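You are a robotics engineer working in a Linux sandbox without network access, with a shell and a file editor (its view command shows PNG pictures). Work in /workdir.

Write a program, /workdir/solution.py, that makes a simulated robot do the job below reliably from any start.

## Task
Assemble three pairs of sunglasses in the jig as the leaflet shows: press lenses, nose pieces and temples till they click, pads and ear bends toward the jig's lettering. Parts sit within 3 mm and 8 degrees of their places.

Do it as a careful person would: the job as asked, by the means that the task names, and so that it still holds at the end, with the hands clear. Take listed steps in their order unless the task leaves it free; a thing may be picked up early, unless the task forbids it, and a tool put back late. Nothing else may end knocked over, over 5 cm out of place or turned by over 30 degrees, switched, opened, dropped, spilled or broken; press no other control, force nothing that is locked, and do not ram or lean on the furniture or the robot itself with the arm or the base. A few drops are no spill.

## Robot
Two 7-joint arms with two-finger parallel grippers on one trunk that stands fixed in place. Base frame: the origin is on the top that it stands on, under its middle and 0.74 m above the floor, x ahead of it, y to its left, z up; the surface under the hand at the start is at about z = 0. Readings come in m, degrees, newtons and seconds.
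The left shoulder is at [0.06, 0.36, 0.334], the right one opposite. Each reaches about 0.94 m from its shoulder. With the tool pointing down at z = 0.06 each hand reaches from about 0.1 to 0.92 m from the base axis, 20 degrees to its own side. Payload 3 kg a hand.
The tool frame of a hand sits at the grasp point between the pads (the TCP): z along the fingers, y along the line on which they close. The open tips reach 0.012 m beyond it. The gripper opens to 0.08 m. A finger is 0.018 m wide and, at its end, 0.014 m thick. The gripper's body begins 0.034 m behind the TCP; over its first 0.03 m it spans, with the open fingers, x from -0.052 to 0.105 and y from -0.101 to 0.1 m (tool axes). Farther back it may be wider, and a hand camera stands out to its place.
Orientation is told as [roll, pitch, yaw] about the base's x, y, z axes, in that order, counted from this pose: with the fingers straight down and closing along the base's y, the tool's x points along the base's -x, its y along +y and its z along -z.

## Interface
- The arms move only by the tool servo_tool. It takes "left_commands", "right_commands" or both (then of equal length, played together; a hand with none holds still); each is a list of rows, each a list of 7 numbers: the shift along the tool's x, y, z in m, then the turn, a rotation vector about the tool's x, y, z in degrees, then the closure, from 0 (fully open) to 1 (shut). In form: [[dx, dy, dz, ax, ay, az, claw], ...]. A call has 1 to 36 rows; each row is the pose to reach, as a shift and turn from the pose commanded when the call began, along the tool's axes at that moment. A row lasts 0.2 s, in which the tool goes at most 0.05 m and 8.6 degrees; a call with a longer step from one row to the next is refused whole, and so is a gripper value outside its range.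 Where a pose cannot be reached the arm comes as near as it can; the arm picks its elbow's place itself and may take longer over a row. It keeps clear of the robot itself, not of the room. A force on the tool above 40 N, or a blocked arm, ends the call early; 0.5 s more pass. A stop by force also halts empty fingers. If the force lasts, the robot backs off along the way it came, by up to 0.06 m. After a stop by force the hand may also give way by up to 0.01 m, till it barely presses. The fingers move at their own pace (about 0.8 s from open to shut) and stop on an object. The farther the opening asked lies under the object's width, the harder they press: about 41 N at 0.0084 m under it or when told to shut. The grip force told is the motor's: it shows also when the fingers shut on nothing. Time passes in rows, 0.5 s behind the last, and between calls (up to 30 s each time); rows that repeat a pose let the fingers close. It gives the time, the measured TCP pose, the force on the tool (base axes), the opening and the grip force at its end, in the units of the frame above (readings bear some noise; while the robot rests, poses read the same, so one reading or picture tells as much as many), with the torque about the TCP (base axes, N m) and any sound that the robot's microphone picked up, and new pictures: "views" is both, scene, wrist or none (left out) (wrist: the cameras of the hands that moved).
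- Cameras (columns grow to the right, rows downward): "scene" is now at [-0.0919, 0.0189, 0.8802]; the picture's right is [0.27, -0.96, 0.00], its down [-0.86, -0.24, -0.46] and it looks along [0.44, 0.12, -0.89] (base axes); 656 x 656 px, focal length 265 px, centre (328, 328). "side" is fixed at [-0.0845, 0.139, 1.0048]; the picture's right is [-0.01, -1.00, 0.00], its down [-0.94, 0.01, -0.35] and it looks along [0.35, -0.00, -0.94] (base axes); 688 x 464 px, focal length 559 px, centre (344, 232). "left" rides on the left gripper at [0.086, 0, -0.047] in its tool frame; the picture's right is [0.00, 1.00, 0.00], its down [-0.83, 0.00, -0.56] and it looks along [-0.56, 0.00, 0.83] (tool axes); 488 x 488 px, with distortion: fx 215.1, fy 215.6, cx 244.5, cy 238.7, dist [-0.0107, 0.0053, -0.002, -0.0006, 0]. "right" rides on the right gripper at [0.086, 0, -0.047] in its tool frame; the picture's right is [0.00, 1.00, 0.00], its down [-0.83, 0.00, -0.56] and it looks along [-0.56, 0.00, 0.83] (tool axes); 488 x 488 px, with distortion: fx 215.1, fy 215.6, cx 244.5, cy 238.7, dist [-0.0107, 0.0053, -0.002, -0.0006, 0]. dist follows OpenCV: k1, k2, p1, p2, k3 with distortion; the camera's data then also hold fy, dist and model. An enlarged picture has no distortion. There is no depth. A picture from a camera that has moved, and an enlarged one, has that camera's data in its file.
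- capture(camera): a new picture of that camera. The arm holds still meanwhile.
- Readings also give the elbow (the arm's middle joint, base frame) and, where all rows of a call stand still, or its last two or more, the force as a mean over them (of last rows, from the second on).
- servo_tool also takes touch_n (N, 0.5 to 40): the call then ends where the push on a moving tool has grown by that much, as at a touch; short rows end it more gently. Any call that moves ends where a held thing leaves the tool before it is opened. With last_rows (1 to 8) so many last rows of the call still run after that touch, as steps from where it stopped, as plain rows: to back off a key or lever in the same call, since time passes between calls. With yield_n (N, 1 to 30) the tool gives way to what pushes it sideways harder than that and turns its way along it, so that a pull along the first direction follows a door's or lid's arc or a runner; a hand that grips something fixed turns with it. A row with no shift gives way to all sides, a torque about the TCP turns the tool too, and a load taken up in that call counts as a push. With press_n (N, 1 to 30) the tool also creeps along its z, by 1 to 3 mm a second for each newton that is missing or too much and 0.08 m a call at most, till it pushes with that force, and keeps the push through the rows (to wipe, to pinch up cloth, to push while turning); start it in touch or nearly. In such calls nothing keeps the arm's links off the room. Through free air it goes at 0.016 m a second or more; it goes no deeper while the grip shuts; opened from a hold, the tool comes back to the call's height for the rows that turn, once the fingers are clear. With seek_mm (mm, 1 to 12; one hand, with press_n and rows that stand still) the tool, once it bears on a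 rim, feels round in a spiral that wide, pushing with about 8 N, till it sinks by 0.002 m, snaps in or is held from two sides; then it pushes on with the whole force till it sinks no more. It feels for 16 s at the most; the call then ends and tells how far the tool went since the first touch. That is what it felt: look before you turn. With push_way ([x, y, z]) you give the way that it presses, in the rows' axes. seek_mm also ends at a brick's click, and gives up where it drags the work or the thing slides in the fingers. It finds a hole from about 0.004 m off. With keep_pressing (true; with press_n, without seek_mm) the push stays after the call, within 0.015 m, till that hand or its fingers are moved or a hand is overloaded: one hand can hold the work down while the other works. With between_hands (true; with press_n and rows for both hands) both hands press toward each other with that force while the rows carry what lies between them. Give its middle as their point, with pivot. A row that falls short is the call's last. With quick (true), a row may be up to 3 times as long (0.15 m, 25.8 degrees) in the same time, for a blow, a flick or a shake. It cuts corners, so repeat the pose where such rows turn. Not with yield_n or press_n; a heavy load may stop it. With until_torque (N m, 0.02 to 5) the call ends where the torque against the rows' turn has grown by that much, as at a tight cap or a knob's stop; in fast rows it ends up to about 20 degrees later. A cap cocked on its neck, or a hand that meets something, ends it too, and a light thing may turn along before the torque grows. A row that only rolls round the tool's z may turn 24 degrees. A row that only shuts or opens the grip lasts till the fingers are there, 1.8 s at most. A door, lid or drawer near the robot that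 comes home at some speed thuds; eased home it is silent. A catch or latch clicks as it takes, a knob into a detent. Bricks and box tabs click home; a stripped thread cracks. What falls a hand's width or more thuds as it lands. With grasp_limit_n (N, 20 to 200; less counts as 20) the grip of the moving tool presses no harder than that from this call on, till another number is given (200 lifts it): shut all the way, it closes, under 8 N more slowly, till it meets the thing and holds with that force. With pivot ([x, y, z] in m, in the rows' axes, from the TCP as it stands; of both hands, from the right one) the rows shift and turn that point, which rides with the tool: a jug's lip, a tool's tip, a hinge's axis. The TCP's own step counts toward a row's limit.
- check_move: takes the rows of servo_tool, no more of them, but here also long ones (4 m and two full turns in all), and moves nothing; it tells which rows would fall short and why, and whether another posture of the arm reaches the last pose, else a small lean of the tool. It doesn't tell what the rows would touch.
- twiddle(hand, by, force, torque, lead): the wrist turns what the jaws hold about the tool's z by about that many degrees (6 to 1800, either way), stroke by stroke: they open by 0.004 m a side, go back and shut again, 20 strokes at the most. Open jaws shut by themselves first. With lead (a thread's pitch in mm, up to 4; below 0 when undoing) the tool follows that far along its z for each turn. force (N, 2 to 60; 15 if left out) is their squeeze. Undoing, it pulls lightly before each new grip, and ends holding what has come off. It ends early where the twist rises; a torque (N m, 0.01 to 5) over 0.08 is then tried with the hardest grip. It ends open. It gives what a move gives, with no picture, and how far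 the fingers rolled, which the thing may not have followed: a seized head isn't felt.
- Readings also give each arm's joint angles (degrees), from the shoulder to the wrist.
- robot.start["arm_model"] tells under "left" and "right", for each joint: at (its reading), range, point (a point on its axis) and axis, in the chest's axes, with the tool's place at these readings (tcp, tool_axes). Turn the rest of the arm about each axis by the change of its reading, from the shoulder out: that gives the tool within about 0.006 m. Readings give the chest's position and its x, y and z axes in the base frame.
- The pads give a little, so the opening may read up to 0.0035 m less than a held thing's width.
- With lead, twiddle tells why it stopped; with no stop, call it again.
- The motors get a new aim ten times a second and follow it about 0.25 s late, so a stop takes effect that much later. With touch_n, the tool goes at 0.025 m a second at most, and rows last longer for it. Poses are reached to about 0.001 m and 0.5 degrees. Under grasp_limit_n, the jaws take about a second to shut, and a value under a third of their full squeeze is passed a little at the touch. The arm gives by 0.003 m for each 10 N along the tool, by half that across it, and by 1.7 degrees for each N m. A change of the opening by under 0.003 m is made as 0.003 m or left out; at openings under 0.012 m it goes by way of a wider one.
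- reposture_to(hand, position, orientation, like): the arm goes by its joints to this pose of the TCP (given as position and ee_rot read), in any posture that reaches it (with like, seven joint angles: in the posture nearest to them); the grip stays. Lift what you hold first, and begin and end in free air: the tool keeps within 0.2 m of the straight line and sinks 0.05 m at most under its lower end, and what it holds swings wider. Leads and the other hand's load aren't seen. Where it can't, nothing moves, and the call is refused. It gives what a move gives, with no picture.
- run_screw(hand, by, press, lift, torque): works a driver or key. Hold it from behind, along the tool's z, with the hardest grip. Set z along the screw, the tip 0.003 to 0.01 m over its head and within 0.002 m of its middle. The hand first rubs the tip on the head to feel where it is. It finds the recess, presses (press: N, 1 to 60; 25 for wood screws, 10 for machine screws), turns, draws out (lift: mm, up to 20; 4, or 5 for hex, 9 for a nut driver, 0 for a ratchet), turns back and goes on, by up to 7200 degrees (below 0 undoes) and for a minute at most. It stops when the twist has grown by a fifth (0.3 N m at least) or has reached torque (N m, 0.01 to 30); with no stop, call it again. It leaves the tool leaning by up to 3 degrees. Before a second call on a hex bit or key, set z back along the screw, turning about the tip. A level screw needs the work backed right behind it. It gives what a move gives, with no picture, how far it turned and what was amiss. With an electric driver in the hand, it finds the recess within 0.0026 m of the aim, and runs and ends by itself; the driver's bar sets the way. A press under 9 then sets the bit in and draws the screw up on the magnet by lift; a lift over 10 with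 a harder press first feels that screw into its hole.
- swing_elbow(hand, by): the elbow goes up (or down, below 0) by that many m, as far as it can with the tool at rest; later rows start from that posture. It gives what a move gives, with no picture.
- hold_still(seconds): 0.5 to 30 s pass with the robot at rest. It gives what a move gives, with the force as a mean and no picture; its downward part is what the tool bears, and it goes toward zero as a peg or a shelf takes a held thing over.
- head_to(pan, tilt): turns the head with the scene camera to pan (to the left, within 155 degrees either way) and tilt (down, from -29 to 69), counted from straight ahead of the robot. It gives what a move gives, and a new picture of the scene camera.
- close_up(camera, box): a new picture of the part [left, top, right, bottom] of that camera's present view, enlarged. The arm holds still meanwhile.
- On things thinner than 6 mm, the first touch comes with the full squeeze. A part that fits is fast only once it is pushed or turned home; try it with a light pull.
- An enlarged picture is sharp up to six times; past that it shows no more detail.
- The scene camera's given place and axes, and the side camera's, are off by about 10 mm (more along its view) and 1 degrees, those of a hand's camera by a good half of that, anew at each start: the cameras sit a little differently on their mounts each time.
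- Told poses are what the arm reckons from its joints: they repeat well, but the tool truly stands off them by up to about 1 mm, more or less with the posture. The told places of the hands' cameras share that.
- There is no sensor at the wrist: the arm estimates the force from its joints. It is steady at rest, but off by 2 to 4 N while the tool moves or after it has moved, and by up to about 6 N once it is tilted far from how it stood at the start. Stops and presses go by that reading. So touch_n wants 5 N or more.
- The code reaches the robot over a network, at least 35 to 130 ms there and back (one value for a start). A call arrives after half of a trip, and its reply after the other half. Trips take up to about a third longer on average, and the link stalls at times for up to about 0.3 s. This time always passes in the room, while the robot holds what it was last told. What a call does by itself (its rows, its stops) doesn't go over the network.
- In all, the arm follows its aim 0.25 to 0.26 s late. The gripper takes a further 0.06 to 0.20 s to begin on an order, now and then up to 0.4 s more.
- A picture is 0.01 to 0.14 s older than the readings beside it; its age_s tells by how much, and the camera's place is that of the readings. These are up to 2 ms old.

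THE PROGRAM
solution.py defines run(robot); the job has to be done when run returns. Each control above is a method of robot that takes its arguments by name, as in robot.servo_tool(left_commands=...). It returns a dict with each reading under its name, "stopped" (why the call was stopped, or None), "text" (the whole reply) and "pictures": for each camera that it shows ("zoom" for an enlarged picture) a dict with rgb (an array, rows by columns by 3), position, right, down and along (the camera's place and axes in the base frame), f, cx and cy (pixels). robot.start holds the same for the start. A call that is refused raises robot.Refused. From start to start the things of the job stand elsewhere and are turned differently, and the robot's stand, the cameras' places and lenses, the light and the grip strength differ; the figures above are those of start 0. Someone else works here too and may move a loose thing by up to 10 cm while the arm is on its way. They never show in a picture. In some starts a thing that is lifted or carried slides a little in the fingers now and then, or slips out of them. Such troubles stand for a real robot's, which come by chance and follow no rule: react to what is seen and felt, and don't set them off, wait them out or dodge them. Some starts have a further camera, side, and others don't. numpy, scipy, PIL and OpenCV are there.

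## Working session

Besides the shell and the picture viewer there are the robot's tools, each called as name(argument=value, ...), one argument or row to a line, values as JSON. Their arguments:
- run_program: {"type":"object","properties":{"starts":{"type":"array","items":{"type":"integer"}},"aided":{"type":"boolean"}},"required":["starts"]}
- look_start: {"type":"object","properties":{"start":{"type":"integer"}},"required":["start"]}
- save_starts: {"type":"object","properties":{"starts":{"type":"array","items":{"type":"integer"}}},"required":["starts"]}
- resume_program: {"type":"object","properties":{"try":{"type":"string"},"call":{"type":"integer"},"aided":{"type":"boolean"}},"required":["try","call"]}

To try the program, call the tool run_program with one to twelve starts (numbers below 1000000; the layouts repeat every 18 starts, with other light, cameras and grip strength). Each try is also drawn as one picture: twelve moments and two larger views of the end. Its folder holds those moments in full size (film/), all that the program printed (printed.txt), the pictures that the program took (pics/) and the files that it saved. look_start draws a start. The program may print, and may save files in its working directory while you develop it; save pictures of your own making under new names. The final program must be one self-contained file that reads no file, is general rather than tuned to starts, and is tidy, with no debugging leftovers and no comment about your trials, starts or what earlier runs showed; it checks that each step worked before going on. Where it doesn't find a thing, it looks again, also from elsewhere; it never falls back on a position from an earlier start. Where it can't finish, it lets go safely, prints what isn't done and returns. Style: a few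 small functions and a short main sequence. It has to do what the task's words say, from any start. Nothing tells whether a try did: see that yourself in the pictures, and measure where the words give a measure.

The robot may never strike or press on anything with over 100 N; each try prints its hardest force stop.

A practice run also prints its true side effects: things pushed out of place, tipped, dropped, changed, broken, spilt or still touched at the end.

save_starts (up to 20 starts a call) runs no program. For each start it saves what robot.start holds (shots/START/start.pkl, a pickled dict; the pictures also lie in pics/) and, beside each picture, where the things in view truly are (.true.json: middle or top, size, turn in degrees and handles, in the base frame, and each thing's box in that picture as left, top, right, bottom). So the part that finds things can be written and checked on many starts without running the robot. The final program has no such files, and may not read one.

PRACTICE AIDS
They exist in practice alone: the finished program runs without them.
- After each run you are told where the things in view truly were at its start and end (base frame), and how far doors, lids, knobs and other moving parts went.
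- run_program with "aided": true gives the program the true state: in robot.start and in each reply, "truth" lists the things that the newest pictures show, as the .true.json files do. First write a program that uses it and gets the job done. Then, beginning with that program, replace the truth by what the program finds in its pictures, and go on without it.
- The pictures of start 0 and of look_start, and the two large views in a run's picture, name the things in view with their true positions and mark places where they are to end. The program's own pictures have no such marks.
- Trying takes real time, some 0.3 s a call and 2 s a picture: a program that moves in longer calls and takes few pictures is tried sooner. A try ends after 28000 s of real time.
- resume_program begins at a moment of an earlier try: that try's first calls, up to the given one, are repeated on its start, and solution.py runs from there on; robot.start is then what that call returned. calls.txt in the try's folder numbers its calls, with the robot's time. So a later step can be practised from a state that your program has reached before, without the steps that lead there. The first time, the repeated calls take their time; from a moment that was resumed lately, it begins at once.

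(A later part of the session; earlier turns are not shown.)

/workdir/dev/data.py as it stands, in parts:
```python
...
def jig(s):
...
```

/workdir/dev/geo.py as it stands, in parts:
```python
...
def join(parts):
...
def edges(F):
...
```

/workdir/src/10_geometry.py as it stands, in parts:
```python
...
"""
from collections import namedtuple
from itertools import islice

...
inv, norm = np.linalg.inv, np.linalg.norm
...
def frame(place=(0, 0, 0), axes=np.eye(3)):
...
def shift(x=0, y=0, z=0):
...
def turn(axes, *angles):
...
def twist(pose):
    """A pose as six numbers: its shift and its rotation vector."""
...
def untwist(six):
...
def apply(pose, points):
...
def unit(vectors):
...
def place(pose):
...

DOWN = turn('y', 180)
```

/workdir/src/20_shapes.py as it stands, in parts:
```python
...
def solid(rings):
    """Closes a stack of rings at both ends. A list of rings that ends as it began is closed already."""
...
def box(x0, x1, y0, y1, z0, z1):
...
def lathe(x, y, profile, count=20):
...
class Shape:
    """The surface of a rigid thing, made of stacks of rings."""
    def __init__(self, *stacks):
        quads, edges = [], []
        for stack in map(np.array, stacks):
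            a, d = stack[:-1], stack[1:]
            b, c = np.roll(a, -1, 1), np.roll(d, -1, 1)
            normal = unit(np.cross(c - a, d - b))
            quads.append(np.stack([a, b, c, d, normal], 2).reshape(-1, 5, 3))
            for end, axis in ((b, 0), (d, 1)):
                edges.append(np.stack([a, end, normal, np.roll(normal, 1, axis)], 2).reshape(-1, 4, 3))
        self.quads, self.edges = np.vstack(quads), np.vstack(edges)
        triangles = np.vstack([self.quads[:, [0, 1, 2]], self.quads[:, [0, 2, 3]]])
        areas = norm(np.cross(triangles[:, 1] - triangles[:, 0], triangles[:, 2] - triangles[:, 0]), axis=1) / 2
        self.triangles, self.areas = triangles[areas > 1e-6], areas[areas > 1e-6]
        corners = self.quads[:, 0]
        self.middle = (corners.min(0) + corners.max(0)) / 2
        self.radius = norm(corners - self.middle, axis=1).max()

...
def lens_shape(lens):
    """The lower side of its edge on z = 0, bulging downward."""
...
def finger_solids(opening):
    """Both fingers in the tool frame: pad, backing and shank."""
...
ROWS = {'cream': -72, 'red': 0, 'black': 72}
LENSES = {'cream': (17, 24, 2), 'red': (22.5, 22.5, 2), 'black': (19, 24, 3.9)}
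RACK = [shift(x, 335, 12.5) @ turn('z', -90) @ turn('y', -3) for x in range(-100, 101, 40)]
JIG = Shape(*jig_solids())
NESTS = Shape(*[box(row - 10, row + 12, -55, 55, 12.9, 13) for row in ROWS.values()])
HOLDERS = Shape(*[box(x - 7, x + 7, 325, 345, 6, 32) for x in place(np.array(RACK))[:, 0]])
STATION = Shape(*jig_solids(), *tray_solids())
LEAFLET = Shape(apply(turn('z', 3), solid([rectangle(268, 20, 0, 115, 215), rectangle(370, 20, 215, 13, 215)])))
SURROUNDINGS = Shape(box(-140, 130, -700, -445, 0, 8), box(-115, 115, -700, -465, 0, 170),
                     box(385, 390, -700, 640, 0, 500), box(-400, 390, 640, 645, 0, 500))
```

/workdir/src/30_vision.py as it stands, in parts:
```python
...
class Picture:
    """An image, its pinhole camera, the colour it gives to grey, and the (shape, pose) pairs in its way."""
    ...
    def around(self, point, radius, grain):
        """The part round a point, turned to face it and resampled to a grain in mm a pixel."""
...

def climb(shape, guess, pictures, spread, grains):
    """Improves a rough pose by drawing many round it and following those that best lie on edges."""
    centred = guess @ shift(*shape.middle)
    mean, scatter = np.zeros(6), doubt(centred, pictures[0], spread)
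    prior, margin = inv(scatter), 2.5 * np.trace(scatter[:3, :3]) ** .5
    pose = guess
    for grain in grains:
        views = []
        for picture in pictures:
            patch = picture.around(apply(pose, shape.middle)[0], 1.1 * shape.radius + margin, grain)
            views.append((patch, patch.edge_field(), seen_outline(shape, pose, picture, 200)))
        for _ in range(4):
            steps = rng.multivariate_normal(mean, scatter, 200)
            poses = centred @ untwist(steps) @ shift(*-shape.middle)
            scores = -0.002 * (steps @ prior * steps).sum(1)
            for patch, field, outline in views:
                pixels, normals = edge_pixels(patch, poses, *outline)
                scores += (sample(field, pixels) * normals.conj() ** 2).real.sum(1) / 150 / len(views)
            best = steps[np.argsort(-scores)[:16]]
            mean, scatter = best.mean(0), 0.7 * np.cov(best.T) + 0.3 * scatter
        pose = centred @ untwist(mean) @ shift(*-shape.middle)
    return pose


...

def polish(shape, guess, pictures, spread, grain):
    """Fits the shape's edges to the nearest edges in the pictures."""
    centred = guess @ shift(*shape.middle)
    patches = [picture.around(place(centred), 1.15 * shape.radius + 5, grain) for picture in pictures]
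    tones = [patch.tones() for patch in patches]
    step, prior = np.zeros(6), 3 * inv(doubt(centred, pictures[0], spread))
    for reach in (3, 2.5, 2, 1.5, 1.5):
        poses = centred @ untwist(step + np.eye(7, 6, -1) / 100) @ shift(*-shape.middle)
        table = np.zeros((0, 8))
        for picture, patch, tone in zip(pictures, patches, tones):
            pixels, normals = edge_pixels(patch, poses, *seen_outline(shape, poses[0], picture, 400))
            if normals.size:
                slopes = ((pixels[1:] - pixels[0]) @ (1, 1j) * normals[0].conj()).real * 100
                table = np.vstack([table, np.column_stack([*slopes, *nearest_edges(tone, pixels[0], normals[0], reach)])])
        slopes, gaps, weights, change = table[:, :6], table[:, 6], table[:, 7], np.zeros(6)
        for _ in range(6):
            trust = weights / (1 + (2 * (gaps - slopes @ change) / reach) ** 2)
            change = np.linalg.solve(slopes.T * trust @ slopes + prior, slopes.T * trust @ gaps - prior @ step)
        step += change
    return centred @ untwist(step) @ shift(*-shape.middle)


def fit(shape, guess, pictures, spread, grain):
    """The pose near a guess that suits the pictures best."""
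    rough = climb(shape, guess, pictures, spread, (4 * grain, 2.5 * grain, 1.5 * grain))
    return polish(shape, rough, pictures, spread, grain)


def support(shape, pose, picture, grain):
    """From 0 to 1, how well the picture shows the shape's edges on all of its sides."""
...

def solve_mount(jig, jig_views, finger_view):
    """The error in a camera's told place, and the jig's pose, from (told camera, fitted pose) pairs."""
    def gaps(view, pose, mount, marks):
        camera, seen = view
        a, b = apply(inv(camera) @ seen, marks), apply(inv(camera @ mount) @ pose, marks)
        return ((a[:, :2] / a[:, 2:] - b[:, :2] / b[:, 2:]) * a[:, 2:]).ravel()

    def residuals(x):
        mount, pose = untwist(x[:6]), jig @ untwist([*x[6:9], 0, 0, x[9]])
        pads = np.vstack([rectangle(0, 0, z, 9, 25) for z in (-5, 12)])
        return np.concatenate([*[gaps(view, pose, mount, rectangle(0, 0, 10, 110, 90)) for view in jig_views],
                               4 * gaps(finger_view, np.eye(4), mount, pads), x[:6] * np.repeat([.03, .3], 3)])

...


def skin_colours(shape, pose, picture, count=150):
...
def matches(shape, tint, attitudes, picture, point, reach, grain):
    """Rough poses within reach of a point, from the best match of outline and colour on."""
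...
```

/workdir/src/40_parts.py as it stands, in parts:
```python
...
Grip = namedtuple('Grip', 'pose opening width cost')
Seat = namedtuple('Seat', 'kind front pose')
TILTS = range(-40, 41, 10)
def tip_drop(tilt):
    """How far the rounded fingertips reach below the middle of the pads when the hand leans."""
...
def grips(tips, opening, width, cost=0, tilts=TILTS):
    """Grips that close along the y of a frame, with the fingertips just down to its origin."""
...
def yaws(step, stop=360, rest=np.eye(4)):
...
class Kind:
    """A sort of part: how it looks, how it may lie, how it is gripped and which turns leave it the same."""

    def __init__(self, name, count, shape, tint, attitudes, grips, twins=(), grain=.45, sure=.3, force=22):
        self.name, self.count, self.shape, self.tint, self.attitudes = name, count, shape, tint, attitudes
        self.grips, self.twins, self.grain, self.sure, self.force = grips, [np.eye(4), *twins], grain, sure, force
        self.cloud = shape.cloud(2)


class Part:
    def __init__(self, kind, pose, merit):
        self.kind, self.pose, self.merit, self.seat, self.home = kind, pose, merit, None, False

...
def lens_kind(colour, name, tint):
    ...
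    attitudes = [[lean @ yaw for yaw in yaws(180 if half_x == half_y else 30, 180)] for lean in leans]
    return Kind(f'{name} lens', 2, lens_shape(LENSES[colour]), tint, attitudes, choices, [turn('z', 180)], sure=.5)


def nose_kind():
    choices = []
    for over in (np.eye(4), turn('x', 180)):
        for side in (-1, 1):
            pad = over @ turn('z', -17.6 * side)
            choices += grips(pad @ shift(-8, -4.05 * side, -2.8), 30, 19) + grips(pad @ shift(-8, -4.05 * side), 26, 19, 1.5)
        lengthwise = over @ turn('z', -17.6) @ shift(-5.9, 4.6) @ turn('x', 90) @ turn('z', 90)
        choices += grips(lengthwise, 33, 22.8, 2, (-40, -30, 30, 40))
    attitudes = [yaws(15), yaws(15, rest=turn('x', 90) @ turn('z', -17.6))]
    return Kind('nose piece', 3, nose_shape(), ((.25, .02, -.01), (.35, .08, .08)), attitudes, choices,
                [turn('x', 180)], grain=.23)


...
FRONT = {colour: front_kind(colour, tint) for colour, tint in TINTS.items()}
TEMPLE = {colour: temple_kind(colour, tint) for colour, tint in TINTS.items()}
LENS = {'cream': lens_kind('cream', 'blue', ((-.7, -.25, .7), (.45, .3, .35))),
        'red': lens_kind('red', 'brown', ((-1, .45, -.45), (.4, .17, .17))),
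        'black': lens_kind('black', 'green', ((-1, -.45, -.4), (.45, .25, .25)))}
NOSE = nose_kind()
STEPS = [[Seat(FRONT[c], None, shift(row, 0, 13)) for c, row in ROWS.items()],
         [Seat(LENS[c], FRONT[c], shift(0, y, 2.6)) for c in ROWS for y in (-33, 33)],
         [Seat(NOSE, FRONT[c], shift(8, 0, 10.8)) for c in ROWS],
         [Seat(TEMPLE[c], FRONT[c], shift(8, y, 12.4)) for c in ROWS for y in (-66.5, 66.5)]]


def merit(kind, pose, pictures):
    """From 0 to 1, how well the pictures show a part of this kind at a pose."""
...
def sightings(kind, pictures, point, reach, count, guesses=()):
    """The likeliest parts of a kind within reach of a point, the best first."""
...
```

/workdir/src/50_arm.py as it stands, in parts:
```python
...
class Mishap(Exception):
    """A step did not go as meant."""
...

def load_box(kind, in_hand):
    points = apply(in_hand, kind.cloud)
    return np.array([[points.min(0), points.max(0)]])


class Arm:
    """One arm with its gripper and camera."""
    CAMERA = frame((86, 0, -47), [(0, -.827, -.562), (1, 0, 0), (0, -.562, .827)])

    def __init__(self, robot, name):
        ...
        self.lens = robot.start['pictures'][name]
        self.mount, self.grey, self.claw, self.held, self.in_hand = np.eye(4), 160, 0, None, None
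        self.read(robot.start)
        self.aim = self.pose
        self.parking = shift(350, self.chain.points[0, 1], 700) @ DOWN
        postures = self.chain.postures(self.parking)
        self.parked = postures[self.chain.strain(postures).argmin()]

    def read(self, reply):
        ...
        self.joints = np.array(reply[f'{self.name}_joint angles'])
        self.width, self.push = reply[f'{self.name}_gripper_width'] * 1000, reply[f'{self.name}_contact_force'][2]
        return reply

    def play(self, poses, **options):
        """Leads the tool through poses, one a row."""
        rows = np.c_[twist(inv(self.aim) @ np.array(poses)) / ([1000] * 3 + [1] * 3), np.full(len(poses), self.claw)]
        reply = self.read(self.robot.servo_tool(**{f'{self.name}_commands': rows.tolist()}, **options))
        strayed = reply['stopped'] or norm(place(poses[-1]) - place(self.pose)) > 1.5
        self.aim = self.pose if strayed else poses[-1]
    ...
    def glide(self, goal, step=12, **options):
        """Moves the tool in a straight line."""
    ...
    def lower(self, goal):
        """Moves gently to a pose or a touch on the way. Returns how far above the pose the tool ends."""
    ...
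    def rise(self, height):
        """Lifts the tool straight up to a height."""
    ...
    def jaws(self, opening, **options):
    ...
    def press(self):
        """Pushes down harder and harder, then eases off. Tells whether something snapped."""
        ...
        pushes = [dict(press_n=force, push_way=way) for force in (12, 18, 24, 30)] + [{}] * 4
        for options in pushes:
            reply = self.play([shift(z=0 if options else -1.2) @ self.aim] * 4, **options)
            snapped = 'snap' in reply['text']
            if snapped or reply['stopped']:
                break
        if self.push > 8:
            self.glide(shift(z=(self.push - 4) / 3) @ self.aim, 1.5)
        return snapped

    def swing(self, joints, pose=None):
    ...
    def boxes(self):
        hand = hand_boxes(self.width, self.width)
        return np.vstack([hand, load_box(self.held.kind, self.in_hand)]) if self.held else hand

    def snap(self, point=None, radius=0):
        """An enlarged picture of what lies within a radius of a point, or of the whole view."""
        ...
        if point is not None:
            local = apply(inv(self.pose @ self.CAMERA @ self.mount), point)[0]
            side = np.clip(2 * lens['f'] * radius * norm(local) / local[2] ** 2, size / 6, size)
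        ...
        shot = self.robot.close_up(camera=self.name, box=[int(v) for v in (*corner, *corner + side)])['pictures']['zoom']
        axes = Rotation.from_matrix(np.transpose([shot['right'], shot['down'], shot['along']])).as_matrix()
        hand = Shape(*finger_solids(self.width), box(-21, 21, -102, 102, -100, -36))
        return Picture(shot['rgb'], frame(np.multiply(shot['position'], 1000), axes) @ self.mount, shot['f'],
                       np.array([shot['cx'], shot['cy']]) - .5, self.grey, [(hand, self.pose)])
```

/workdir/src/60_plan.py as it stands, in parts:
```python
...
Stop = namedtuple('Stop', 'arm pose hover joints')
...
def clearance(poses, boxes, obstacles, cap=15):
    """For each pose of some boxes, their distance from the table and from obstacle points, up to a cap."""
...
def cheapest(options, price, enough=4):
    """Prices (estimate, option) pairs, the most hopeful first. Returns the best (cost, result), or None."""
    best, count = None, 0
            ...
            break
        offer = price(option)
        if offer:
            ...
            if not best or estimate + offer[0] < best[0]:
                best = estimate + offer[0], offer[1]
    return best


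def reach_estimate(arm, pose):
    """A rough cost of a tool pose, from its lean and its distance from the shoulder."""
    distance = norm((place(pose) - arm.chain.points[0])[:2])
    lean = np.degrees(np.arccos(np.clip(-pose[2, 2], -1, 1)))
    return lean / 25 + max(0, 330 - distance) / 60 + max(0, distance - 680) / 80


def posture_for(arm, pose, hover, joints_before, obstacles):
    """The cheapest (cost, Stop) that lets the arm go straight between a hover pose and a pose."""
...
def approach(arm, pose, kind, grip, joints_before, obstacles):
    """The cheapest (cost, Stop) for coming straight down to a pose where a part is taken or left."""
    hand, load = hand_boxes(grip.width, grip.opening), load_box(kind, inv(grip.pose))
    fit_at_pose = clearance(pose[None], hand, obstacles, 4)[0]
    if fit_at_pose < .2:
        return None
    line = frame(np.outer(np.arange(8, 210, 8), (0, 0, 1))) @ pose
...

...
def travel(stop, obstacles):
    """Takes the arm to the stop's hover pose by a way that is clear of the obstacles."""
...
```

```bash
cd /workdir; python - <<'E'
import re
def sub(f,a,b,n=1):
    s=open(f).read(); assert a in s,(f,a); open(f,'w').write(s.replace(a,b) if n==0 else s.replace(a,b,n))
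g='src/10_geometry.py'
sub(g,"from collections import namedtuple\n","from collections import Counter, namedtuple\nfrom functools import cache\n")
sub(g,"from itertools import islice","from itertools import islice, product")
sub(g,"DOWN = turn('y', 180)","""def angle(a, b):
    return np.degrees(np.arccos(np.clip(unit(a) @ unit(b), -1, 1)))


def level(pose, height):
    \"\"\"A pose with its tilt taken out, at a height.\"\"\"
    return shift(*place(pose)[:2], height) @ turn('z', np.degrees(np.arctan2(pose[1, 0], pose[0, 0])))


UP, DOWN = np.array([0, 0, 1]), turn('y', 180)""")
s='src/20_shapes.py'
sub(s,"self.triangles, self.areas = triangles[areas > 1e-6], areas[areas > 1e-6]","self.triangles = triangles[areas > 1e-6]")
v='src/30_vision.py'
sub(v,'''def climb(shape, guess, pictures, spread, grains):
    """Improves a rough pose by drawing many round it and following those that best lie on edges."""
    centred = guess @ shift(*shape.middle)
''','''def climb(shape, guess, pictures, spread, grains, pivot):
    """Improves a rough pose by drawing many round it and following those that best lie on edges."""
    centred = guess @ pivot
''')
sub(v,"@ shift(*-shape.middle)\n            scores","@ inv(pivot)\n            scores")
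sub(v,"pose = centred @ untwist(mean) @ shift(*-shape.middle)","pose = centred @ untwist(mean) @ inv(pivot)")
sub(v,'''def polish(shape, guess, pictures, spread, grain):
    """Fits the shape's edges to the nearest edges in the pictures."""
    centred = guess @ shift(*shape.middle)
    patches = [picture.around(place(centred), 1.15 * shape.radius + 5, grain) for picture in pictures]''','''def polish(shape, guess, pictures, spread, grain, pivot=np.eye(4)):
    """Fits the shape's edges to the nearest edges in the pictures."""
    centred = guess @ pivot
    patches = [picture.around(apply(guess, shape.middle)[0], 1.15 * shape.radius + 5, grain) for picture in pictures]''')
sub(v,"np.eye(7, 6, -1) / 100) @ shift(*-shape.middle)","np.eye(7, 6, -1) / 100) @ inv(pivot)")
sub(v,"return centred @ untwist(step) @ shift(*-shape.middle)","return centred @ untwist(step) @ inv(pivot)")
sub(v,'''def fit(shape, guess, pictures, spread, grain):
    """The pose near a guess that suits the pictures best."""
    rough = climb(shape, guess, pictures, spread, (4 * grain, 2.5 * grain, 1.5 * grain))
    return polish(shape, rough, pictures, spread, grain)''','''def fit(shape, guess, pictures, spread, grain, pivot=None):
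    """The pose near a guess that suits the pictures best. The spread counts at a pivot, or at the shape's middle."""
    pivot = shift(*shape.middle) if pivot is None else pivot
    rough = climb(shape, guess, pictures, spread, (4 * grain, 2.5 * grain, 1.5 * grain), pivot)
    return polish(shape, rough, pictures, spread, grain, pivot)''')
sub(v,"def solve_mount(jig, jig_views, finger_view):","def solve_mount(jig, jig_views, finger_views):")
sub(v,"4 * gaps(finger_view, np.eye(4), mount, pads), x[:6]","*[4 * gaps(view, np.eye(4), mount, pads) for view in finger_views],\n                               x[:6]")
p='src/40_parts.py'
sub(p,"    return Kind(f'{name} lens', 2, lens_shape(LENSES[colour]), tint, attitudes, choices, [turn('z', 180)], sure=.5)",
"    twins = yaws(20 if half_x == half_y else 180)\n    return Kind(f'{name} lens', 2, lens_shape(LENSES[colour]), tint, attitudes, choices, twins, sure=.5)")
sub(p,"twins=(), grain","twins=(np.eye(4),), grain")
sub(p,"grips, [np.eye(4), *twins], grain","grips, twins, grain")
sub(p,'''    choices = []
    for over in (np.eye(4), turn('x', 180)):
        for side in (-1, 1):
            pad = over @ turn('z', -17.6 * side)
            choices += grips(pad @ shift(-8, -4.05 * side, -2.8), 30, 19) + grips(pad @ shift(-8, -4.05 * side), 26, 19, 1.5)
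        lengthwise = over @ turn('z', -17.6) @ shift(-5.9, 4.6) @ turn('x', 90) @ turn('z', 90)
        choices += grips(lengthwise, 33, 22.8, 2, (-40, -30, 30, 40))
''','''    lengthwise = turn('z', -17.6) @ shift(-5.9, 4.6) @ turn('x', 90) @ turn('z', 90)
    choices = grips(lengthwise, 33, 22.8, 2, (-40, -30, 30, 40))
    for side in (-1, 1):
        across = turn('z', -17.6 * side) @ shift(-8, -4.05 * side)
        choices += grips(across @ shift(z=-2.8), 30, 19) + grips(across, 26, 19, 1.5)
''')
sub(p,"[turn('x', 180)], grain=.23)","[np.eye(4), turn('x', 180)], grain=.23)")
sub(p,"self.kind, self.pose, self.merit, self.seat, self.home = kind, pose, merit, None, False","self.kind, self.pose, self.merit, self.seat, self.tries = kind, pose, merit, None, 0")
sub(p,"Seat = namedtuple('Seat', 'kind front pose')","Seat = namedtuple('Seat', 'kind colour place')")
sub(p,'''STEPS = [[Seat(FRONT[c], None, shift(row, 0, 13)) for c, row in ROWS.items()],
         [Seat(LENS[c], FRONT[c], shift(0, y, 2.6)) for c in ROWS for y in (-33, 33)],
         [Seat(NOSE, FRONT[c], shift(8, 0, 10.8)) for c in ROWS],
         [Seat(TEMPLE[c], FRONT[c], shift(8, y, 12.4)) for c in ROWS for y in (-66.5, 66.5)]]
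''','''KINDS = [*FRONT.values(), *LENS.values(), NOSE, *TEMPLE.values()]
STEPS = [[Seat(FRONT[c], c, (row, 0, 13)) for c, row in ROWS.items()],
         [Seat(LENS[c], c, (0, y, 2.6)) for c in ROWS for y in (-33, 33)],
         [Seat(NOSE, c, (8, 0, 10.8)) for c in ROWS],
         [Seat(TEMPLE[c], c, (8, y, 12.4)) for c in ROWS for y in (-66.5, 66.5)]]
''')
a='src/50_arm.py'
sub(a,'''    """One arm with its gripper and camera."""
    CAMERA = frame((86, 0, -47), [(0, -.827, -.562), (1, 0, 0), (0, -.562, .827)])
''','''    """One arm with its gripper and camera."""
''')
sub(a,'''class Arm:''','''def camera_pose(shot):
    axes = Rotation.from_matrix(np.transpose([shot['right'], shot['down'], shot['along']])).as_matrix()
    return frame(np.multiply(shot['position'], 1000), axes)


class Arm:''')
sub(a,'''        self.mount, self.grey, self.claw, self.held, self.in_hand = np.eye(4), 160, 0, None, None
        self.read(robot.start)
        self.aim = self.pose
        self.parking = shift(350, self.chain.points[0, 1], 700) @ DOWN
''','''        self.mount, self.grey, self.claw, self.snapped = np.eye(4), 160, 0, False
        self.held, self.grip = None, None
        self.read(robot.start)
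        self.aim, self.camera = self.pose, inv(self.pose) @ camera_pose(self.lens)
        x, y, _ = self.chain.points[0]
        self.foot = Shape(solid(lathe(x, y, [(90, 0), (90, 420)]))).cloud(15)
        self.bulk = Shape(solid(lathe(x, y, [(115, 0), (115, 670)])), box(x, 480, y - 115, y + 115, 670, 900)).cloud(15)
        self.parking = shift(350, y, 700) @ DOWN
''')
sub(a,'''reply[f'{self.name}_contact_force'][2]
        return reply
''','''reply[f'{self.name}_contact_force'][2]
        self.snapped |= 'snap' in reply['text']
        if self.held and self.width < self.grip.width - 2.5:
            part, self.held, self.aim = self.held, None, self.pose
            part.pose = shift(*place(self.pose)[:2], 10)
            raise Mishap(f'a {part.kind.name} slipped out of the fingers')
        return reply
''')
sub(a,'''        for options in pushes:
            reply = self.play([shift(z=0 if options else -1.2) @ self.aim] * 4, **options)
            snapped = 'snap' in reply['text']
            if snapped or reply['stopped']:
                break
        if self.push > 8:
            self.glide(shift(z=(self.push - 4) / 3) @ self.aim, 1.5)
        return snapped
''','''        for options in pushes:
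            if self.snapped or self.play([shift(z=0 if options else -1.2) @ self.aim] * 4, **options)['stopped']:
                break
        if self.push > 8:
            self.glide(shift(z=(self.push - 4) / 3) @ self.aim, 1.5)
        return self.snapped
''')
sub(a,"load_box(self.held.kind, self.in_hand)","load_box(self.held.kind, self.grip)")
sub(a,'''def load_box(kind, in_hand):
    points = apply(in_hand, kind.cloud)''','''def load_box(kind, grip):
    points = apply(inv(grip.pose), kind.cloud)''')
sub(a,"self.pose @ self.CAMERA @ self.mount","self.pose @ self.camera @ self.mount")
sub(a,'''        axes = Rotation.from_matrix(np.transpose([shot['right'], shot['down'], shot['along']])).as_matrix()
        hand = Shape(*finger_solids(self.width), box(-21, 21, -102, 102, -100, -36))
        return Picture(shot['rgb'], frame(np.multiply(shot['position'], 1000), axes) @ self.mount, shot['f'],
                       np.array([shot['cx'], shot['cy']]) - .5, self.grey, [(hand, self.pose)])''','''        hand = Shape(*finger_solids(self.width), box(-21, 21, -102, 102, -100, -36))
        return Picture(shot['rgb'], camera_pose(shot) @ self.mount, shot['f'], np.array([shot['cx'], shot['cy']]) - .5,
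                       self.grey, [(hand, self.pose), *blockers])''')
sub(a,"def snap(self, point=None, radius=0):","def snap(self, point=None, radius=0, blockers=()):")
q='src/60_plan.py'
sub(q,"load_box(kind, inv(grip.pose))","load_box(kind, grip)")
sub(q,"    if fit_at_pose < .2:\n","    if fit_at_pose < .2 or clearance(pose[None], hand[:5], apply(pose @ inv(grip.pose), kind.cloud))[0] < 0:\n")
sub(q,'''    lean = np.degrees(np.arccos(np.clip(-pose[2, 2], -1, 1)))
    return lean / 25''','''    return angle(-pose[:3, 2], UP) / 25''')
E
cat > src/70_cell.py <<'E'
# ---------------------------------------------------------------- looking about

POLE = Shape(solid(lathe(-20, 0, [(75, 0), (75, 900)]))).cloud(15)
SPOTS = [(x, y, 14) for y in range(-375, 376, 150) for x in (-200, -50, 100)]
SPOTS += [(250, y, 14) for y in (375, 225, -225, -375)]
SPOTS += [(x, y, 14) for y in (-525, 525) for x in (-200, -50, 100, 250)] + [(-350, y, 14) for y in range(-375, 376, 150)]


class Cell:
    """The two arms, and what is known of the things before them. One arm works while the other is parked."""

    def __init__(self, robot):
        self.arms = [Arm(robot, name) for name in ('left', 'right')]
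        self.arm, self.jig, self.fixtures, self.parts = None, None, np.zeros((0, 3)), []

    def obstacles(self, arm, passed=None):
        clouds = [part.cloud() for part in self.parts if part not in (passed, arm.held)]
        return np.vstack([self.fixtures, POLE, *clouds, *[a.foot if a is arm else a.bulk for a in self.arms]])

    def blockers(self, passed=None):
        """The tall things that may hide something, as (shape, pose) pairs."""
        temples = [(part.kind.shape, part.pose) for part in self.parts
                   if part.kind in TEMPLE.values() and part not in (passed, self.arm.held)]
        return [(LEAFLET, self.jig), (HOLDERS, self.jig), *temples]

    def park(self):
        if self.arm:
            travel(Stop(self.arm, self.arm.parking, self.arm.parking, self.arm.parked), self.obstacles(self.arm))
        self.arm = None

    def go(self, stop):
        if stop.arm is not self.arm:
            self.park()
        self.arm = stop.arm
        travel(stop, self.obstacles(stop.arm))

    def switch_cost(self, arm):
        return 0 if arm is self.arm else 1.5

    def viewpoint(self, point, radius, distance, slant=0, unlike=(), arms=None):
        """A stop from which a camera sees a ball, at about a slant and from another side than some pictures."""
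        options, obstacles = [], cache(self.obstacles)
        for arm, yaw, pitch, aside in product(arms or self.arms, yaws(45), (-15, 0, 17, 34), (0, -17, -34)):
            attitude = yaw @ turn('y', pitch) @ DOWN
            camera = attitude @ arm.camera @ arm.mount
            sight = (camera @ turn('x', -aside))[:3, 2]
            pose = frame(point - distance * sight - place(camera)) @ attitude
            if abs(aside) + np.degrees(np.arctan(radius / distance)) < 47:
                cost = sum(8 * np.exp(-(angle(sight, point - place(other.camera)) / 25) ** 2) for other in unlike)
                cost += abs(angle(-sight, UP) - slant) / 20 + norm(twist(inv(arm.pose) @ pose)[3:]) / 150
                options.append((cost + reach_estimate(arm, pose) + self.switch_cost(arm), (arm, pose)))

        def price(arm, pose):
            clear = clearance(pose[None], arm.boxes(), obstacles(arm), 30)[0] > 25
            return clear and posture_for(arm, pose, pose, arm.joints, obstacles(arm))

        return cheapest(options, price)

    def look(self, point, radius, distance, passed=None, **wishes):
        stop = self.viewpoint(point, radius, distance, **wishes)
        if not stop:
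            raise Mishap('no camera can be brought to a place')
        self.go(stop)
        return self.arm.snap(point, radius, self.blockers(passed))

    def set_jig(self, pose):
        self.jig = pose
        cloud = np.vstack([STATION.cloud(3), HOLDERS.cloud(3), LEAFLET.cloud(6), SURROUNDINGS.cloud(15)])
        self.fixtures = apply(pose, cloud[cloud[:, 2] > 1])

    def find_station(self):
        """Finds the jig with its trays in views from high up."""
        found = []
        for y in (100, -100, 300, -300):
            point = np.array([430, y, 10])
            self.go(self.viewpoint(point, 500, 550))
            picture = self.arm.snap()
            for pose in matches(STATION, (0, 9), yaws(4), picture, point, 350, 4)[:3]:
                pose = fit(STATION, pose, [picture], (6, 6, 6, 1, 1, 2, 6), 2)
                found.append((support(STATION, pose, picture, 2), pose))
            mark, pose = max(found, key=lambda pair: pair[0])
            if mark > .45 and y < 0:
                break
        if mark < .3:
            raise Mishap('the jig was not found')
        self.set_jig(level(pose, 0))
        self.parts = [Part(TEMPLE['cream'], self.jig @ slot, 0) for slot in RACK]

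    def calibrate(self, arm):
        """Finds how a hand's camera truly sits, from views of the jig and of the fingers."""
        pictures, views, greys = [], [], []
        while len(views) < 6 and len(pictures) < 9:
            pictures.append(self.look(place(self.jig), 175, 290, slant=30, unlike=pictures, arms=[arm]))
            pose = fit(JIG, self.jig, pictures[-1:], (8, 8, 8, 1, 1, 1, 4), .8)
            pose = polish(JIG, pose, pictures[-1:], (10, 10, 10, 3, 3, 3, 0), .55)
            if support(JIG, pose, pictures[-1], .55) > .5:
                views.append((pictures[-1].camera, pose))
                greys.append(np.median(skin_colours(NESTS, pose, pictures[-1]), 0))
        if len(views) < 4:
            raise Mishap(f'the {arm.name} camera does not show the jig')
        mount, _ = solve_mount(self.jig, views, [])
        arm.jaws(30)
        picture, fingers = arm.snap(place(arm.pose), 30), Shape(*finger_solids(30))
        picture.camera, picture.blockers = inv(arm.pose) @ picture.camera, []
        pose = fit(fingers, picture.camera @ inv(picture.camera @ mount), [picture], (1, 1, 1, 1, 1, 1, 0), .2)
        pose = polish(fingers, pose, [picture], (5, 5, 5, 2, 2, 2, 0), .15)
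        arm.mount, jig = solve_mount(self.jig, views, [(picture.camera, pose)])
        arm.grey = np.median(greys, 0)
        arm.jaws(80)
        self.set_jig(jig)

    def read_rack(self):
        """Tells the colours of the temples in the rack."""
        middle, pictures = apply(self.jig, HOLDERS.middle + (0, 10, 60))[0], []
        self.parts = [Part(TEMPLE['cream'], self.jig @ slot, 0) for slot in RACK]
        for _ in range(2):
            pictures.append(self.look(middle, 150, 320, slant=45, unlike=pictures))
            pictures[-1].blockers = pictures[-1].blockers[:3]
        for part in self.parts:
            part.pose = fit(part.kind.shape, part.pose, pictures, (1, 1, .5, 1, 1, 1, 0), .6, np.eye(4))
            part.merit, part.kind = max(((merit(kind, part.pose, pictures), kind) for kind in TEMPLE.values()),
                                        key=lambda pair: pair[0])
        self.parts = [part for part in self.parts if part.merit > .15]

    def is_known(self, found, passed=None):
        return any(part.kind is found.kind and part is not passed and norm(part.middle() - found.middle()) < 10
                   for part in self.parts)

    def inspect(self, part):
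        """Measures a part from two sides. Tells whether it was there."""
        kind, middle, pictures = part.kind, part.middle(), []
        upright = part.cloud()[:, 2].max() > 100
        for _ in range(2):
            pictures.append(self.look(middle, kind.shape.radius + 22, 170 + kind.shape.radius, part,
                                      slant=45 if upright else 15, unlike=pictures))
        found = sightings(kind, pictures, middle, 20, 0 if upright else 1, [part.pose])
        found = [new for new in found if new.merit > kind.sure and not self.is_known(new, part)]
        if found:
            part.pose, part.merit = found[0].pose, found[0].merit
        return bool(found)

    def missing(self):
        return [kind for kind in KINDS if sum(part.kind is kind for part in self.parts) < kind.count]

    def search(self, near=None):
        """Looks over the table, from near a point on, until all parts are known."""
        spots = apply(self.jig, SPOTS)
        for spot in spots if near is None else spots[np.argsort(norm(spots - near, axis=1))]:
            if self.missing() and self.viewpoint(spot, 165, 380):
                picture = self.look(spot, 165, 380)
                for kind in self.missing():
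                    for part in sightings(kind, [picture], spot, 80, kind.count):
                        if part.merit > .45 * kind.sure and kind in self.missing() and not self.is_known(part):
                            if part.merit > 1.3 * kind.sure or self.inspect(part):
                                self.parts.append(part)

    def prepare(self):
        for arm in self.arms:
            arm.rise(450)
        for self.arm in self.arms:
            self.park()
        self.find_station()
        for arm in sorted(self.arms, key=self.switch_cost):
            self.calibrate(arm)
        self.read_rack()
        self.search()


E
cat > src/80_job.py <<'E'
# ---------------------------------------------------------------- the job

Plan = namedtuple('Plan', 'twin grip goal source target')
ABOVE = shift(z=5)


def plan_move(cell, part, goals, leans=(0,)):
    """The best way to carry a part to one of some (cost, pose) goals, or None."""
    kind, obstacles = part.kind, cache(lambda arm: cell.obstacles(arm, part))

    @cache
    def source(arm, t, g):
        pose = part.pose @ kind.twins[t] @ kind.grips[g].pose
        return approach(arm, pose, kind, kind.grips[g], arm.joints, obstacles(arm))

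    def price(arm, t, g, goal):
        first, grip = source(arm, t, g), kind.grips[g]
        second = first and approach(arm, ABOVE @ goal @ grip.pose, kind, grip, first[1].joints, obstacles(arm))
        return second and (first[0] + second[0], Plan(kind.twins[t], grip, goal, first[1], second[1]))

    options = []
    for (t, twin), (g, grip) in product(enumerate(kind.twins), enumerate(kind.grips)):
        start = part.pose @ twin @ grip.pose
        if start[2, 2] < -.55 and abs(start[2, 1]) < .6:
            for (cost, goal), lean in product(goals, leans):
                goal = leaning(kind, goal, grip, lean) if lean else goal
                end = goal @ grip.pose
                options += [(cost + abs(lean) / 8 + grip.cost + cell.switch_cost(arm) + reach_estimate(arm, start)
                             + reach_estimate(arm, end), (arm, t, g, goal)) for arm in cell.arms if end[2, 2] < -.55]
    return cheapest(options, price)


def leaning(kind, pose, grip, lean):
    """A pose on the table, tipped about the line on which the jaws close."""
    pose = pose @ grip.pose @ turn('y', lean) @ inv(grip.pose)
    return shift(z=-apply(pose, kind.cloud)[:, 2].min()) @ pose


def take(cell, part, plan):
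    """Grips a part and lifts it."""
    arm, kind, grip = plan.source.arm, part.kind, plan.grip
    cell.go(plan.source)
    arm.jaws(grip.opening)
    picture = arm.snap(part.middle(), kind.shape.radius + 15, cell.blockers(part))
    pose = fit(kind.shape, part.pose, [picture], (1, 1, .5, 1.5, 1.5, 1.5, 0), max(kind.grain, .35))
    if merit(kind, pose, [picture]) < .5 * kind.sure or norm(apply(pose, kind.shape.middle) - part.middle()) > 3:
        raise Mishap(f'the {kind.name} is no longer where it was')
    goal = pose @ plan.twin @ grip.pose
    arm.glide(shift(z=arm.aim[2, 3] - goal[2, 3]) @ goal)
    if arm.lower(goal) < 1.5:
        arm.jaws(0, grasp_limit_n=kind.force)
    if abs(arm.width - grip.width) > 2.5:
        let_go(arm, grip.opening, plan.source)
        raise Mishap(f'the fingers missed the {kind.name}')
    x, _, z = place(inv(goal) @ arm.pose)
    arm.held, arm.grip, arm.origin = part, grip._replace(pose=grip.pose @ shift(x, 0, z), width=arm.width), pose @ plan.twin
    arm.rise(plan.source.hover[2, 3])


def let_go(arm, opening, stop):
    if arm.held:
        arm.held.pose, arm.held = arm.pose @ inv(arm.grip.pose), None
    arm.jaws(opening)
    arm.rise(stop.hover[2, 3])


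def measure_hold(arm):
    """Finds how the held part lies in the fingers."""
    kind, guess = arm.held.kind, arm.pose @ inv(arm.grip.pose)
    picture = arm.snap(apply(guess, kind.shape.middle)[0], kind.shape.radius + 8)
    poses = [fit(kind.shape, guess, [picture], spread, kind.grain / 1.5, arm.grip.pose)
             for spread in ((1, .5, .5, 1.5, 2, 1.5, 0), (3, .5, 3, 2, 10, 2, 0))]
    marks = [merit(kind, pose, [picture]) for pose in poses]
    arm.grip = arm.grip._replace(pose=inv(poses[int(marks[1] > 1.15 * marks[0])]) @ arm.pose)


def hover_over(cell, goal):
    """Brings the held part over a pose, with its place in the fingers measured there."""
    arm = cell.arm
    for _ in range(3):
        offer = approach(arm, ABOVE @ goal @ arm.grip.pose, arm.held.kind, arm.grip, arm.joints, cell.obstacles(arm))
        if not offer:
            break
        cell.go(offer[1])
        before = arm.grip.pose
        measure_hold(arm)
        if np.abs(twist(inv(before) @ arm.grip.pose)).max() < 4:
            return offer[1]
    raise Mishap(f'the {arm.held.kind.name} cannot be put down as it is held')


def descend(arm, goal):
    """Lowers the held part to a pose until it touches. Returns how far above the pose it ends."""
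    tool = goal @ arm.grip.pose
    arm.glide(shift(z=arm.aim[2, 3] - tool[2, 3]) @ tool)
    return arm.lower(shift(z=-2) @ tool) - 2


def put_down(cell, goal):
    stop = hover_over(cell, goal)
    descend(cell.arm, goal)
    let_go(cell.arm, cell.arm.grip.opening, stop)


def set_aside(cell, part):
    """Lays a part flat on a free patch of the table."""
    kind, others = part.kind, KDTree(np.vstack([cell.obstacles(arm, part) for arm in cell.arms]))
    rest = shift(z=-kind.cloud[:, 2].min())
    goals = [cell.jig @ shift(x, y) @ yaw @ rest for x in (-165, -200) for y in range(-300, 301, 50) for yaw in yaws(90)]
    goals = [(norm(place(goal) - part.middle()) / 200 + min(reach_estimate(arm, goal @ DOWN) for arm in cell.arms), goal)
             for goal in goals if others.query(apply(goal, kind.cloud))[0].min() > 22]
    plan = plan_move(cell, part, sorted(goals, key=lambda pair: pair[0])[:12], (0, -25, 25))
    if not plan:
        raise Mishap(f'the {kind.name} cannot be gripped where it lies')
    take(cell, part, plan)
    put_down(cell, plan.goal)


def holder(cell, seat):
    """The front that a seat belongs to, or None for a front's own seat in the jig."""
    if seat.kind is not FRONT[seat.colour]:
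        return next(part for part in cell.parts if part.kind is FRONT[seat.colour])


def seat_pose(cell, seat):
    front = holder(cell, seat)
    return (front.pose if front else cell.jig) @ shift(*seat.place)


def sight_seat(cell, seat):
    """The pose of a seat as the working hand's camera sees it now."""
    arm, front = cell.arm, holder(cell, seat)
    shape, pose = (front.kind.shape, front.pose) if front else (JIG, cell.jig)
    load = [(arm.held.kind.shape, arm.pose @ inv(arm.grip.pose))] if arm.held else []
    picture = arm.snap(place(pose), shape.radius + 10, cell.blockers() + load)
    seen = fit(shape, pose, [picture], (1, 1, .7, .3, .3, .5, 0), .4 if front else .6)
    if support(shape, seen, picture, .5) < .15 or np.abs(twist(inv(pose) @ seen)).max() > 3:
        raise Mishap(f'the seat of the {seat.kind.name} is not where it was')
    return seen @ shift(*seat.place)


def in_the_way(cell, part, goal):
    """The loose parts that lie on a part or where it is to go."""
    here, there = KDTree(part.cloud()[:, :2]), KDTree(apply(goal, part.kind.cloud)[:, :2])

    def covers(points):
        gaps, nearest = here.query(points[:, :2])
        return (gaps < 1.5).any() and np.median((points[:, 2] - part.cloud()[nearest, 2])[gaps < 1.5]) > 0

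    return [other for other in cell.parts if other is not part and not other.seat and other.kind not in TEMPLE.values()
            and (there.query(other.cloud()[:, :2])[0].min() < 5 or covers(other.cloud()))]


def misfit(part, goal):
    """How far a part is from a pose, in mm and in degrees, taking the nearest of its like turns."""
    errors = [twist(inv(goal) @ part.pose @ twin) for twin in part.kind.twins]
    error = min(errors, key=lambda error: norm(error[3:]))
    return norm(error[:3]), norm(error[3:])


def press_home(cell, part, goal, stop):
    """Presses a part that lies on its seat with the shut fingertips. Tells whether it clicked."""
    arm = cell.arm
    top = place(goal) + UP * (part.kind.cloud[:, 2].max() + tip_drop(angle(-arm.aim[:3, 2], UP)))
    tips = frame(top, arm.aim[:3, :3]) @ shift(z=-3)
    arm.jaws(0)
    arm.glide(shift(z=arm.aim[2, 3] - tips[2, 3]) @ tips)
    clicked = arm.lower(shift(z=-1) @ tips) < 5 and arm.press()
    arm.rise(stop.hover[2, 3])
    return clicked


def insert(cell, part, seat):
    """Puts the held part on its seat and makes it fast."""
    arm, kind = cell.arm, part.kind
    stop = hover_over(cell, seat_pose(cell, seat))
    goal, arm.snapped = sight_seat(cell, seat), False
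    gap = descend(arm, goal)
    if kind in TEMPLE.values() and (gap > 6 or not arm.press()):
        arm.rise(stop.hover[2, 3])
        raise Mishap(f'the {kind.name} did not click')
    let_go(arm, arm.grip.opening, stop)
    if kind in FRONT.values():
        if not cell.inspect(part) or np.any(np.greater(misfit(part, goal), (2.5, 2))):
            raise Mishap(f'the {kind.name} does not lie in its nest')
        goal = level(part.pose, goal[2, 3])
    elif not arm.snapped and not press_home(cell, part, goal, stop):
        raise Mishap(f'the {kind.name} did not click')
    part.pose, part.seat = goal, seat


def relocate(cell, part):
    """Measures a loose part anew, and searches for it if it has gone. Tells whether it was still there."""
    if cell.inspect(part):
        return True
    cell.parts.remove(part)
    cell.search(part.middle())
    return False


def loose(cell, kind):
    return [part for part in cell.parts if part.kind is kind and not part.seat]


def work_on(cell, seat):
    """Fills a seat, or does what has to be done before it can be filled."""
    if not loose(cell, seat.kind):
        cell.search()
        return
    goal = seat_pose(cell, seat)
    part = min(loose(cell, seat.kind), key=lambda part: (part.tries, len(in_the_way(cell, part, goal))))
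    part.tries += 1
    hindrances = in_the_way(cell, part, goal)
    part = hindrances[0] if hindrances else part
    if not relocate(cell, part):
        return
    plan = not hindrances and plan_move(cell, part, [(0, goal)])
    if plan:
        take(cell, part, plan)
        cell.go(plan.target)
        insert(cell, part, seat)
    else:
        set_aside(cell, part)


def recover(cell):
    """Puts a part that is still held back where it came from, and lifts the hand."""
    arm = cell.arm
    if arm:
        arm.rise(arm.pose[2, 3] + 30)
        if arm.held:
            put_down(cell, arm.origin)


def open_seats(cell, seats):
    return [seat for seat in seats if seat not in [part.seat for part in cell.parts]]


def do_step(cell, seats):
    """Fills the seats of one of the leaflet's steps, the easiest first."""
    tries = Counter()

    def trouble(seat):
        goal = seat_pose(cell, seat)
        return tries[seat] + 2 * min([len(in_the_way(cell, part, goal)) for part in loose(cell, seat.kind)], default=9)

    while open_seats(cell, seats):
        seat = min(open_seats(cell, seats), key=trouble)
        tries[seat] += 1
        if tries[seat] > 8:
            raise Mishap(f'gave up on a {seat.kind.name}')
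        try:
            work_on(cell, seat)
        except Mishap as mishap:
            print(f'Trying again: {mishap}.')
            recover(cell)


def run(robot):
    cell = Cell(robot)
    try:
        cell.prepare()
        for seats in STEPS:
            do_step(cell, seats)
    except Mishap as mishap:
        print(f'Stopped: {mishap}.')
    undone = [f'{seat.kind.name} of the {seat.colour} pair' for seats in STEPS for seat in open_seats(cell, seats)]
    print('Not done: ' + ', '.join(undone) if undone else 'All three pairs are assembled.')
    cell.park()
E
python - <<'E'
def sub(f,a,b,n=1):
    s=open(f).read(); assert a in s,(f,a); open(f,'w').write(s.replace(a,b,n))
q='/workdir/src/60_plan.py'
sub(q,"offer = price(option)","offer = price(*option)")
sub(q,"Returns the best (cost, result), or None.","Returns the cheapest one's result, or None.")
sub(q,"                best = estimate + offer[0], offer[1]\n    return best","                best = estimate + offer[0], offer[1]\n    return best and best[1]")
sub('/workdir/src/50_arm.py',"self.held, self.grip = None, None","self.held, self.grip, self.origin = None, None, None")
E
./build.sh; cat > tmp/p1.py <<'E'
import sys; sys.path.insert(0,'dev')
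from tools import *
R={**pickle.load(open('tmp/R0.pkl','rb')),**pickle.load(open('tmp/R9.pkl','rb'))}
class Rob:
    def __init__(s,k): s.start=pickle.load(open(f'shots/{k}/start.pkl','rb'))
NAMES={'cream sunglass':FRONT['cream'],'red sunglass':FRONT['red'],'black sunglass':FRONT['black'],'blue':LENS['cream'],'brown':LENS['red'],'green':LENS['black'],'nose':NOSE}
def make(s):
    c=Cell(Rob(s)); c.set_jig(shift(*data.jig(s)))
    for a in c.arms: a.joints=a.parked; a.pose=a.aim=a.parking
    for k,kind in NAMES.items():
        c.parts+=[Part(kind,T,m) for m,T,_ in R[s,k][:kind.count]]
    c.parts+=[Part(TEMPLE[col],c.jig@T,1) for col,T in zip(['red','red','black','black','cream','cream'],RACK)]
    return c
def lean(T): return angle(-T[:3,2],UP)
def fake_take(cell,part,plan):
    global o
    a=plan.source.arm; cell.arm=a; a.joints=plan.target.joints; cell.last=part
    o+=' %s%s:%d/%d%s'%(part.kind.name.split()[-1][0],a.name[0].upper(),lean(plan.source.pose),lean(plan.target.pose),'f' if max(abs(plan.source.joints[4]),abs(plan.target.joints[4]))>100 else '')
    if plan.grip.cost>1.4: o+='c%.0f'%plan.grip.cost
def fake_put(cell,goal):
    global o; o+='(aside)'; p=cell.last; p.pose=level(goal,-p.kind.cloud[:,2].min())
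def fake_insert(cell,part,seat): part.pose,part.seat=seat_pose(cell,seat),seat
sol.take=fake_take; sol.put_down=fake_put; sol.insert=fake_insert; sol.relocate=lambda c,p:True; Cell.go=lambda s,x:None; sol.recover=lambda c:None
if __name__=='__main__':
  for s in map(int,sys.argv[1:]):
    c=make(s); o=''; t=time.time()
    try:
        for seats in STEPS: do_step(c,seats)
    except Mishap as m: o+=' STOP %s'%m
    print(s,'%.0fs'%(time.time()-t),o,flush=True)
E
export OMP_NUM_THREADS=1; python tmp/p1.py 0 7
```

```text
Trying again: the blue lens cannot be gripped where it lies.
Trying again: the blue lens cannot be gripped where it lies.
Trying again: the blue lens cannot be gripped where it lies.
Trying again: the blue lens cannot be gripped where it lies.
Trying again: the blue lens cannot be gripped where it lies.
Trying again: the blue lens cannot be gripped where it lies.
Trying again: the blue lens cannot be gripped where it lies.
Trying again: the blue lens cannot be gripped where it lies.
0 42s  fL:1/0 fL:19/0 fL:10/0 lL:7/0 lL:3/0 lL:2/0 lL:3/0 lL:2/0 STOP gave up on a blue lens
Trying again: the black front cannot be gripped where it lies.
Trying again: the black front cannot be gripped where it lies.
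Trying again: the black front cannot be gripped where it lies.
Trying again: the black front cannot be gripped where it lies.
Trying again: the black front cannot be gripped where it lies.
Trying again: the black front cannot be gripped where it lies.
Trying again: the black front cannot be gripped where it lies.
Trying again: the black front cannot be gripped where it lies.
7 65s  fL:0/0 fL:0/0 STOP gave up on a black front
```

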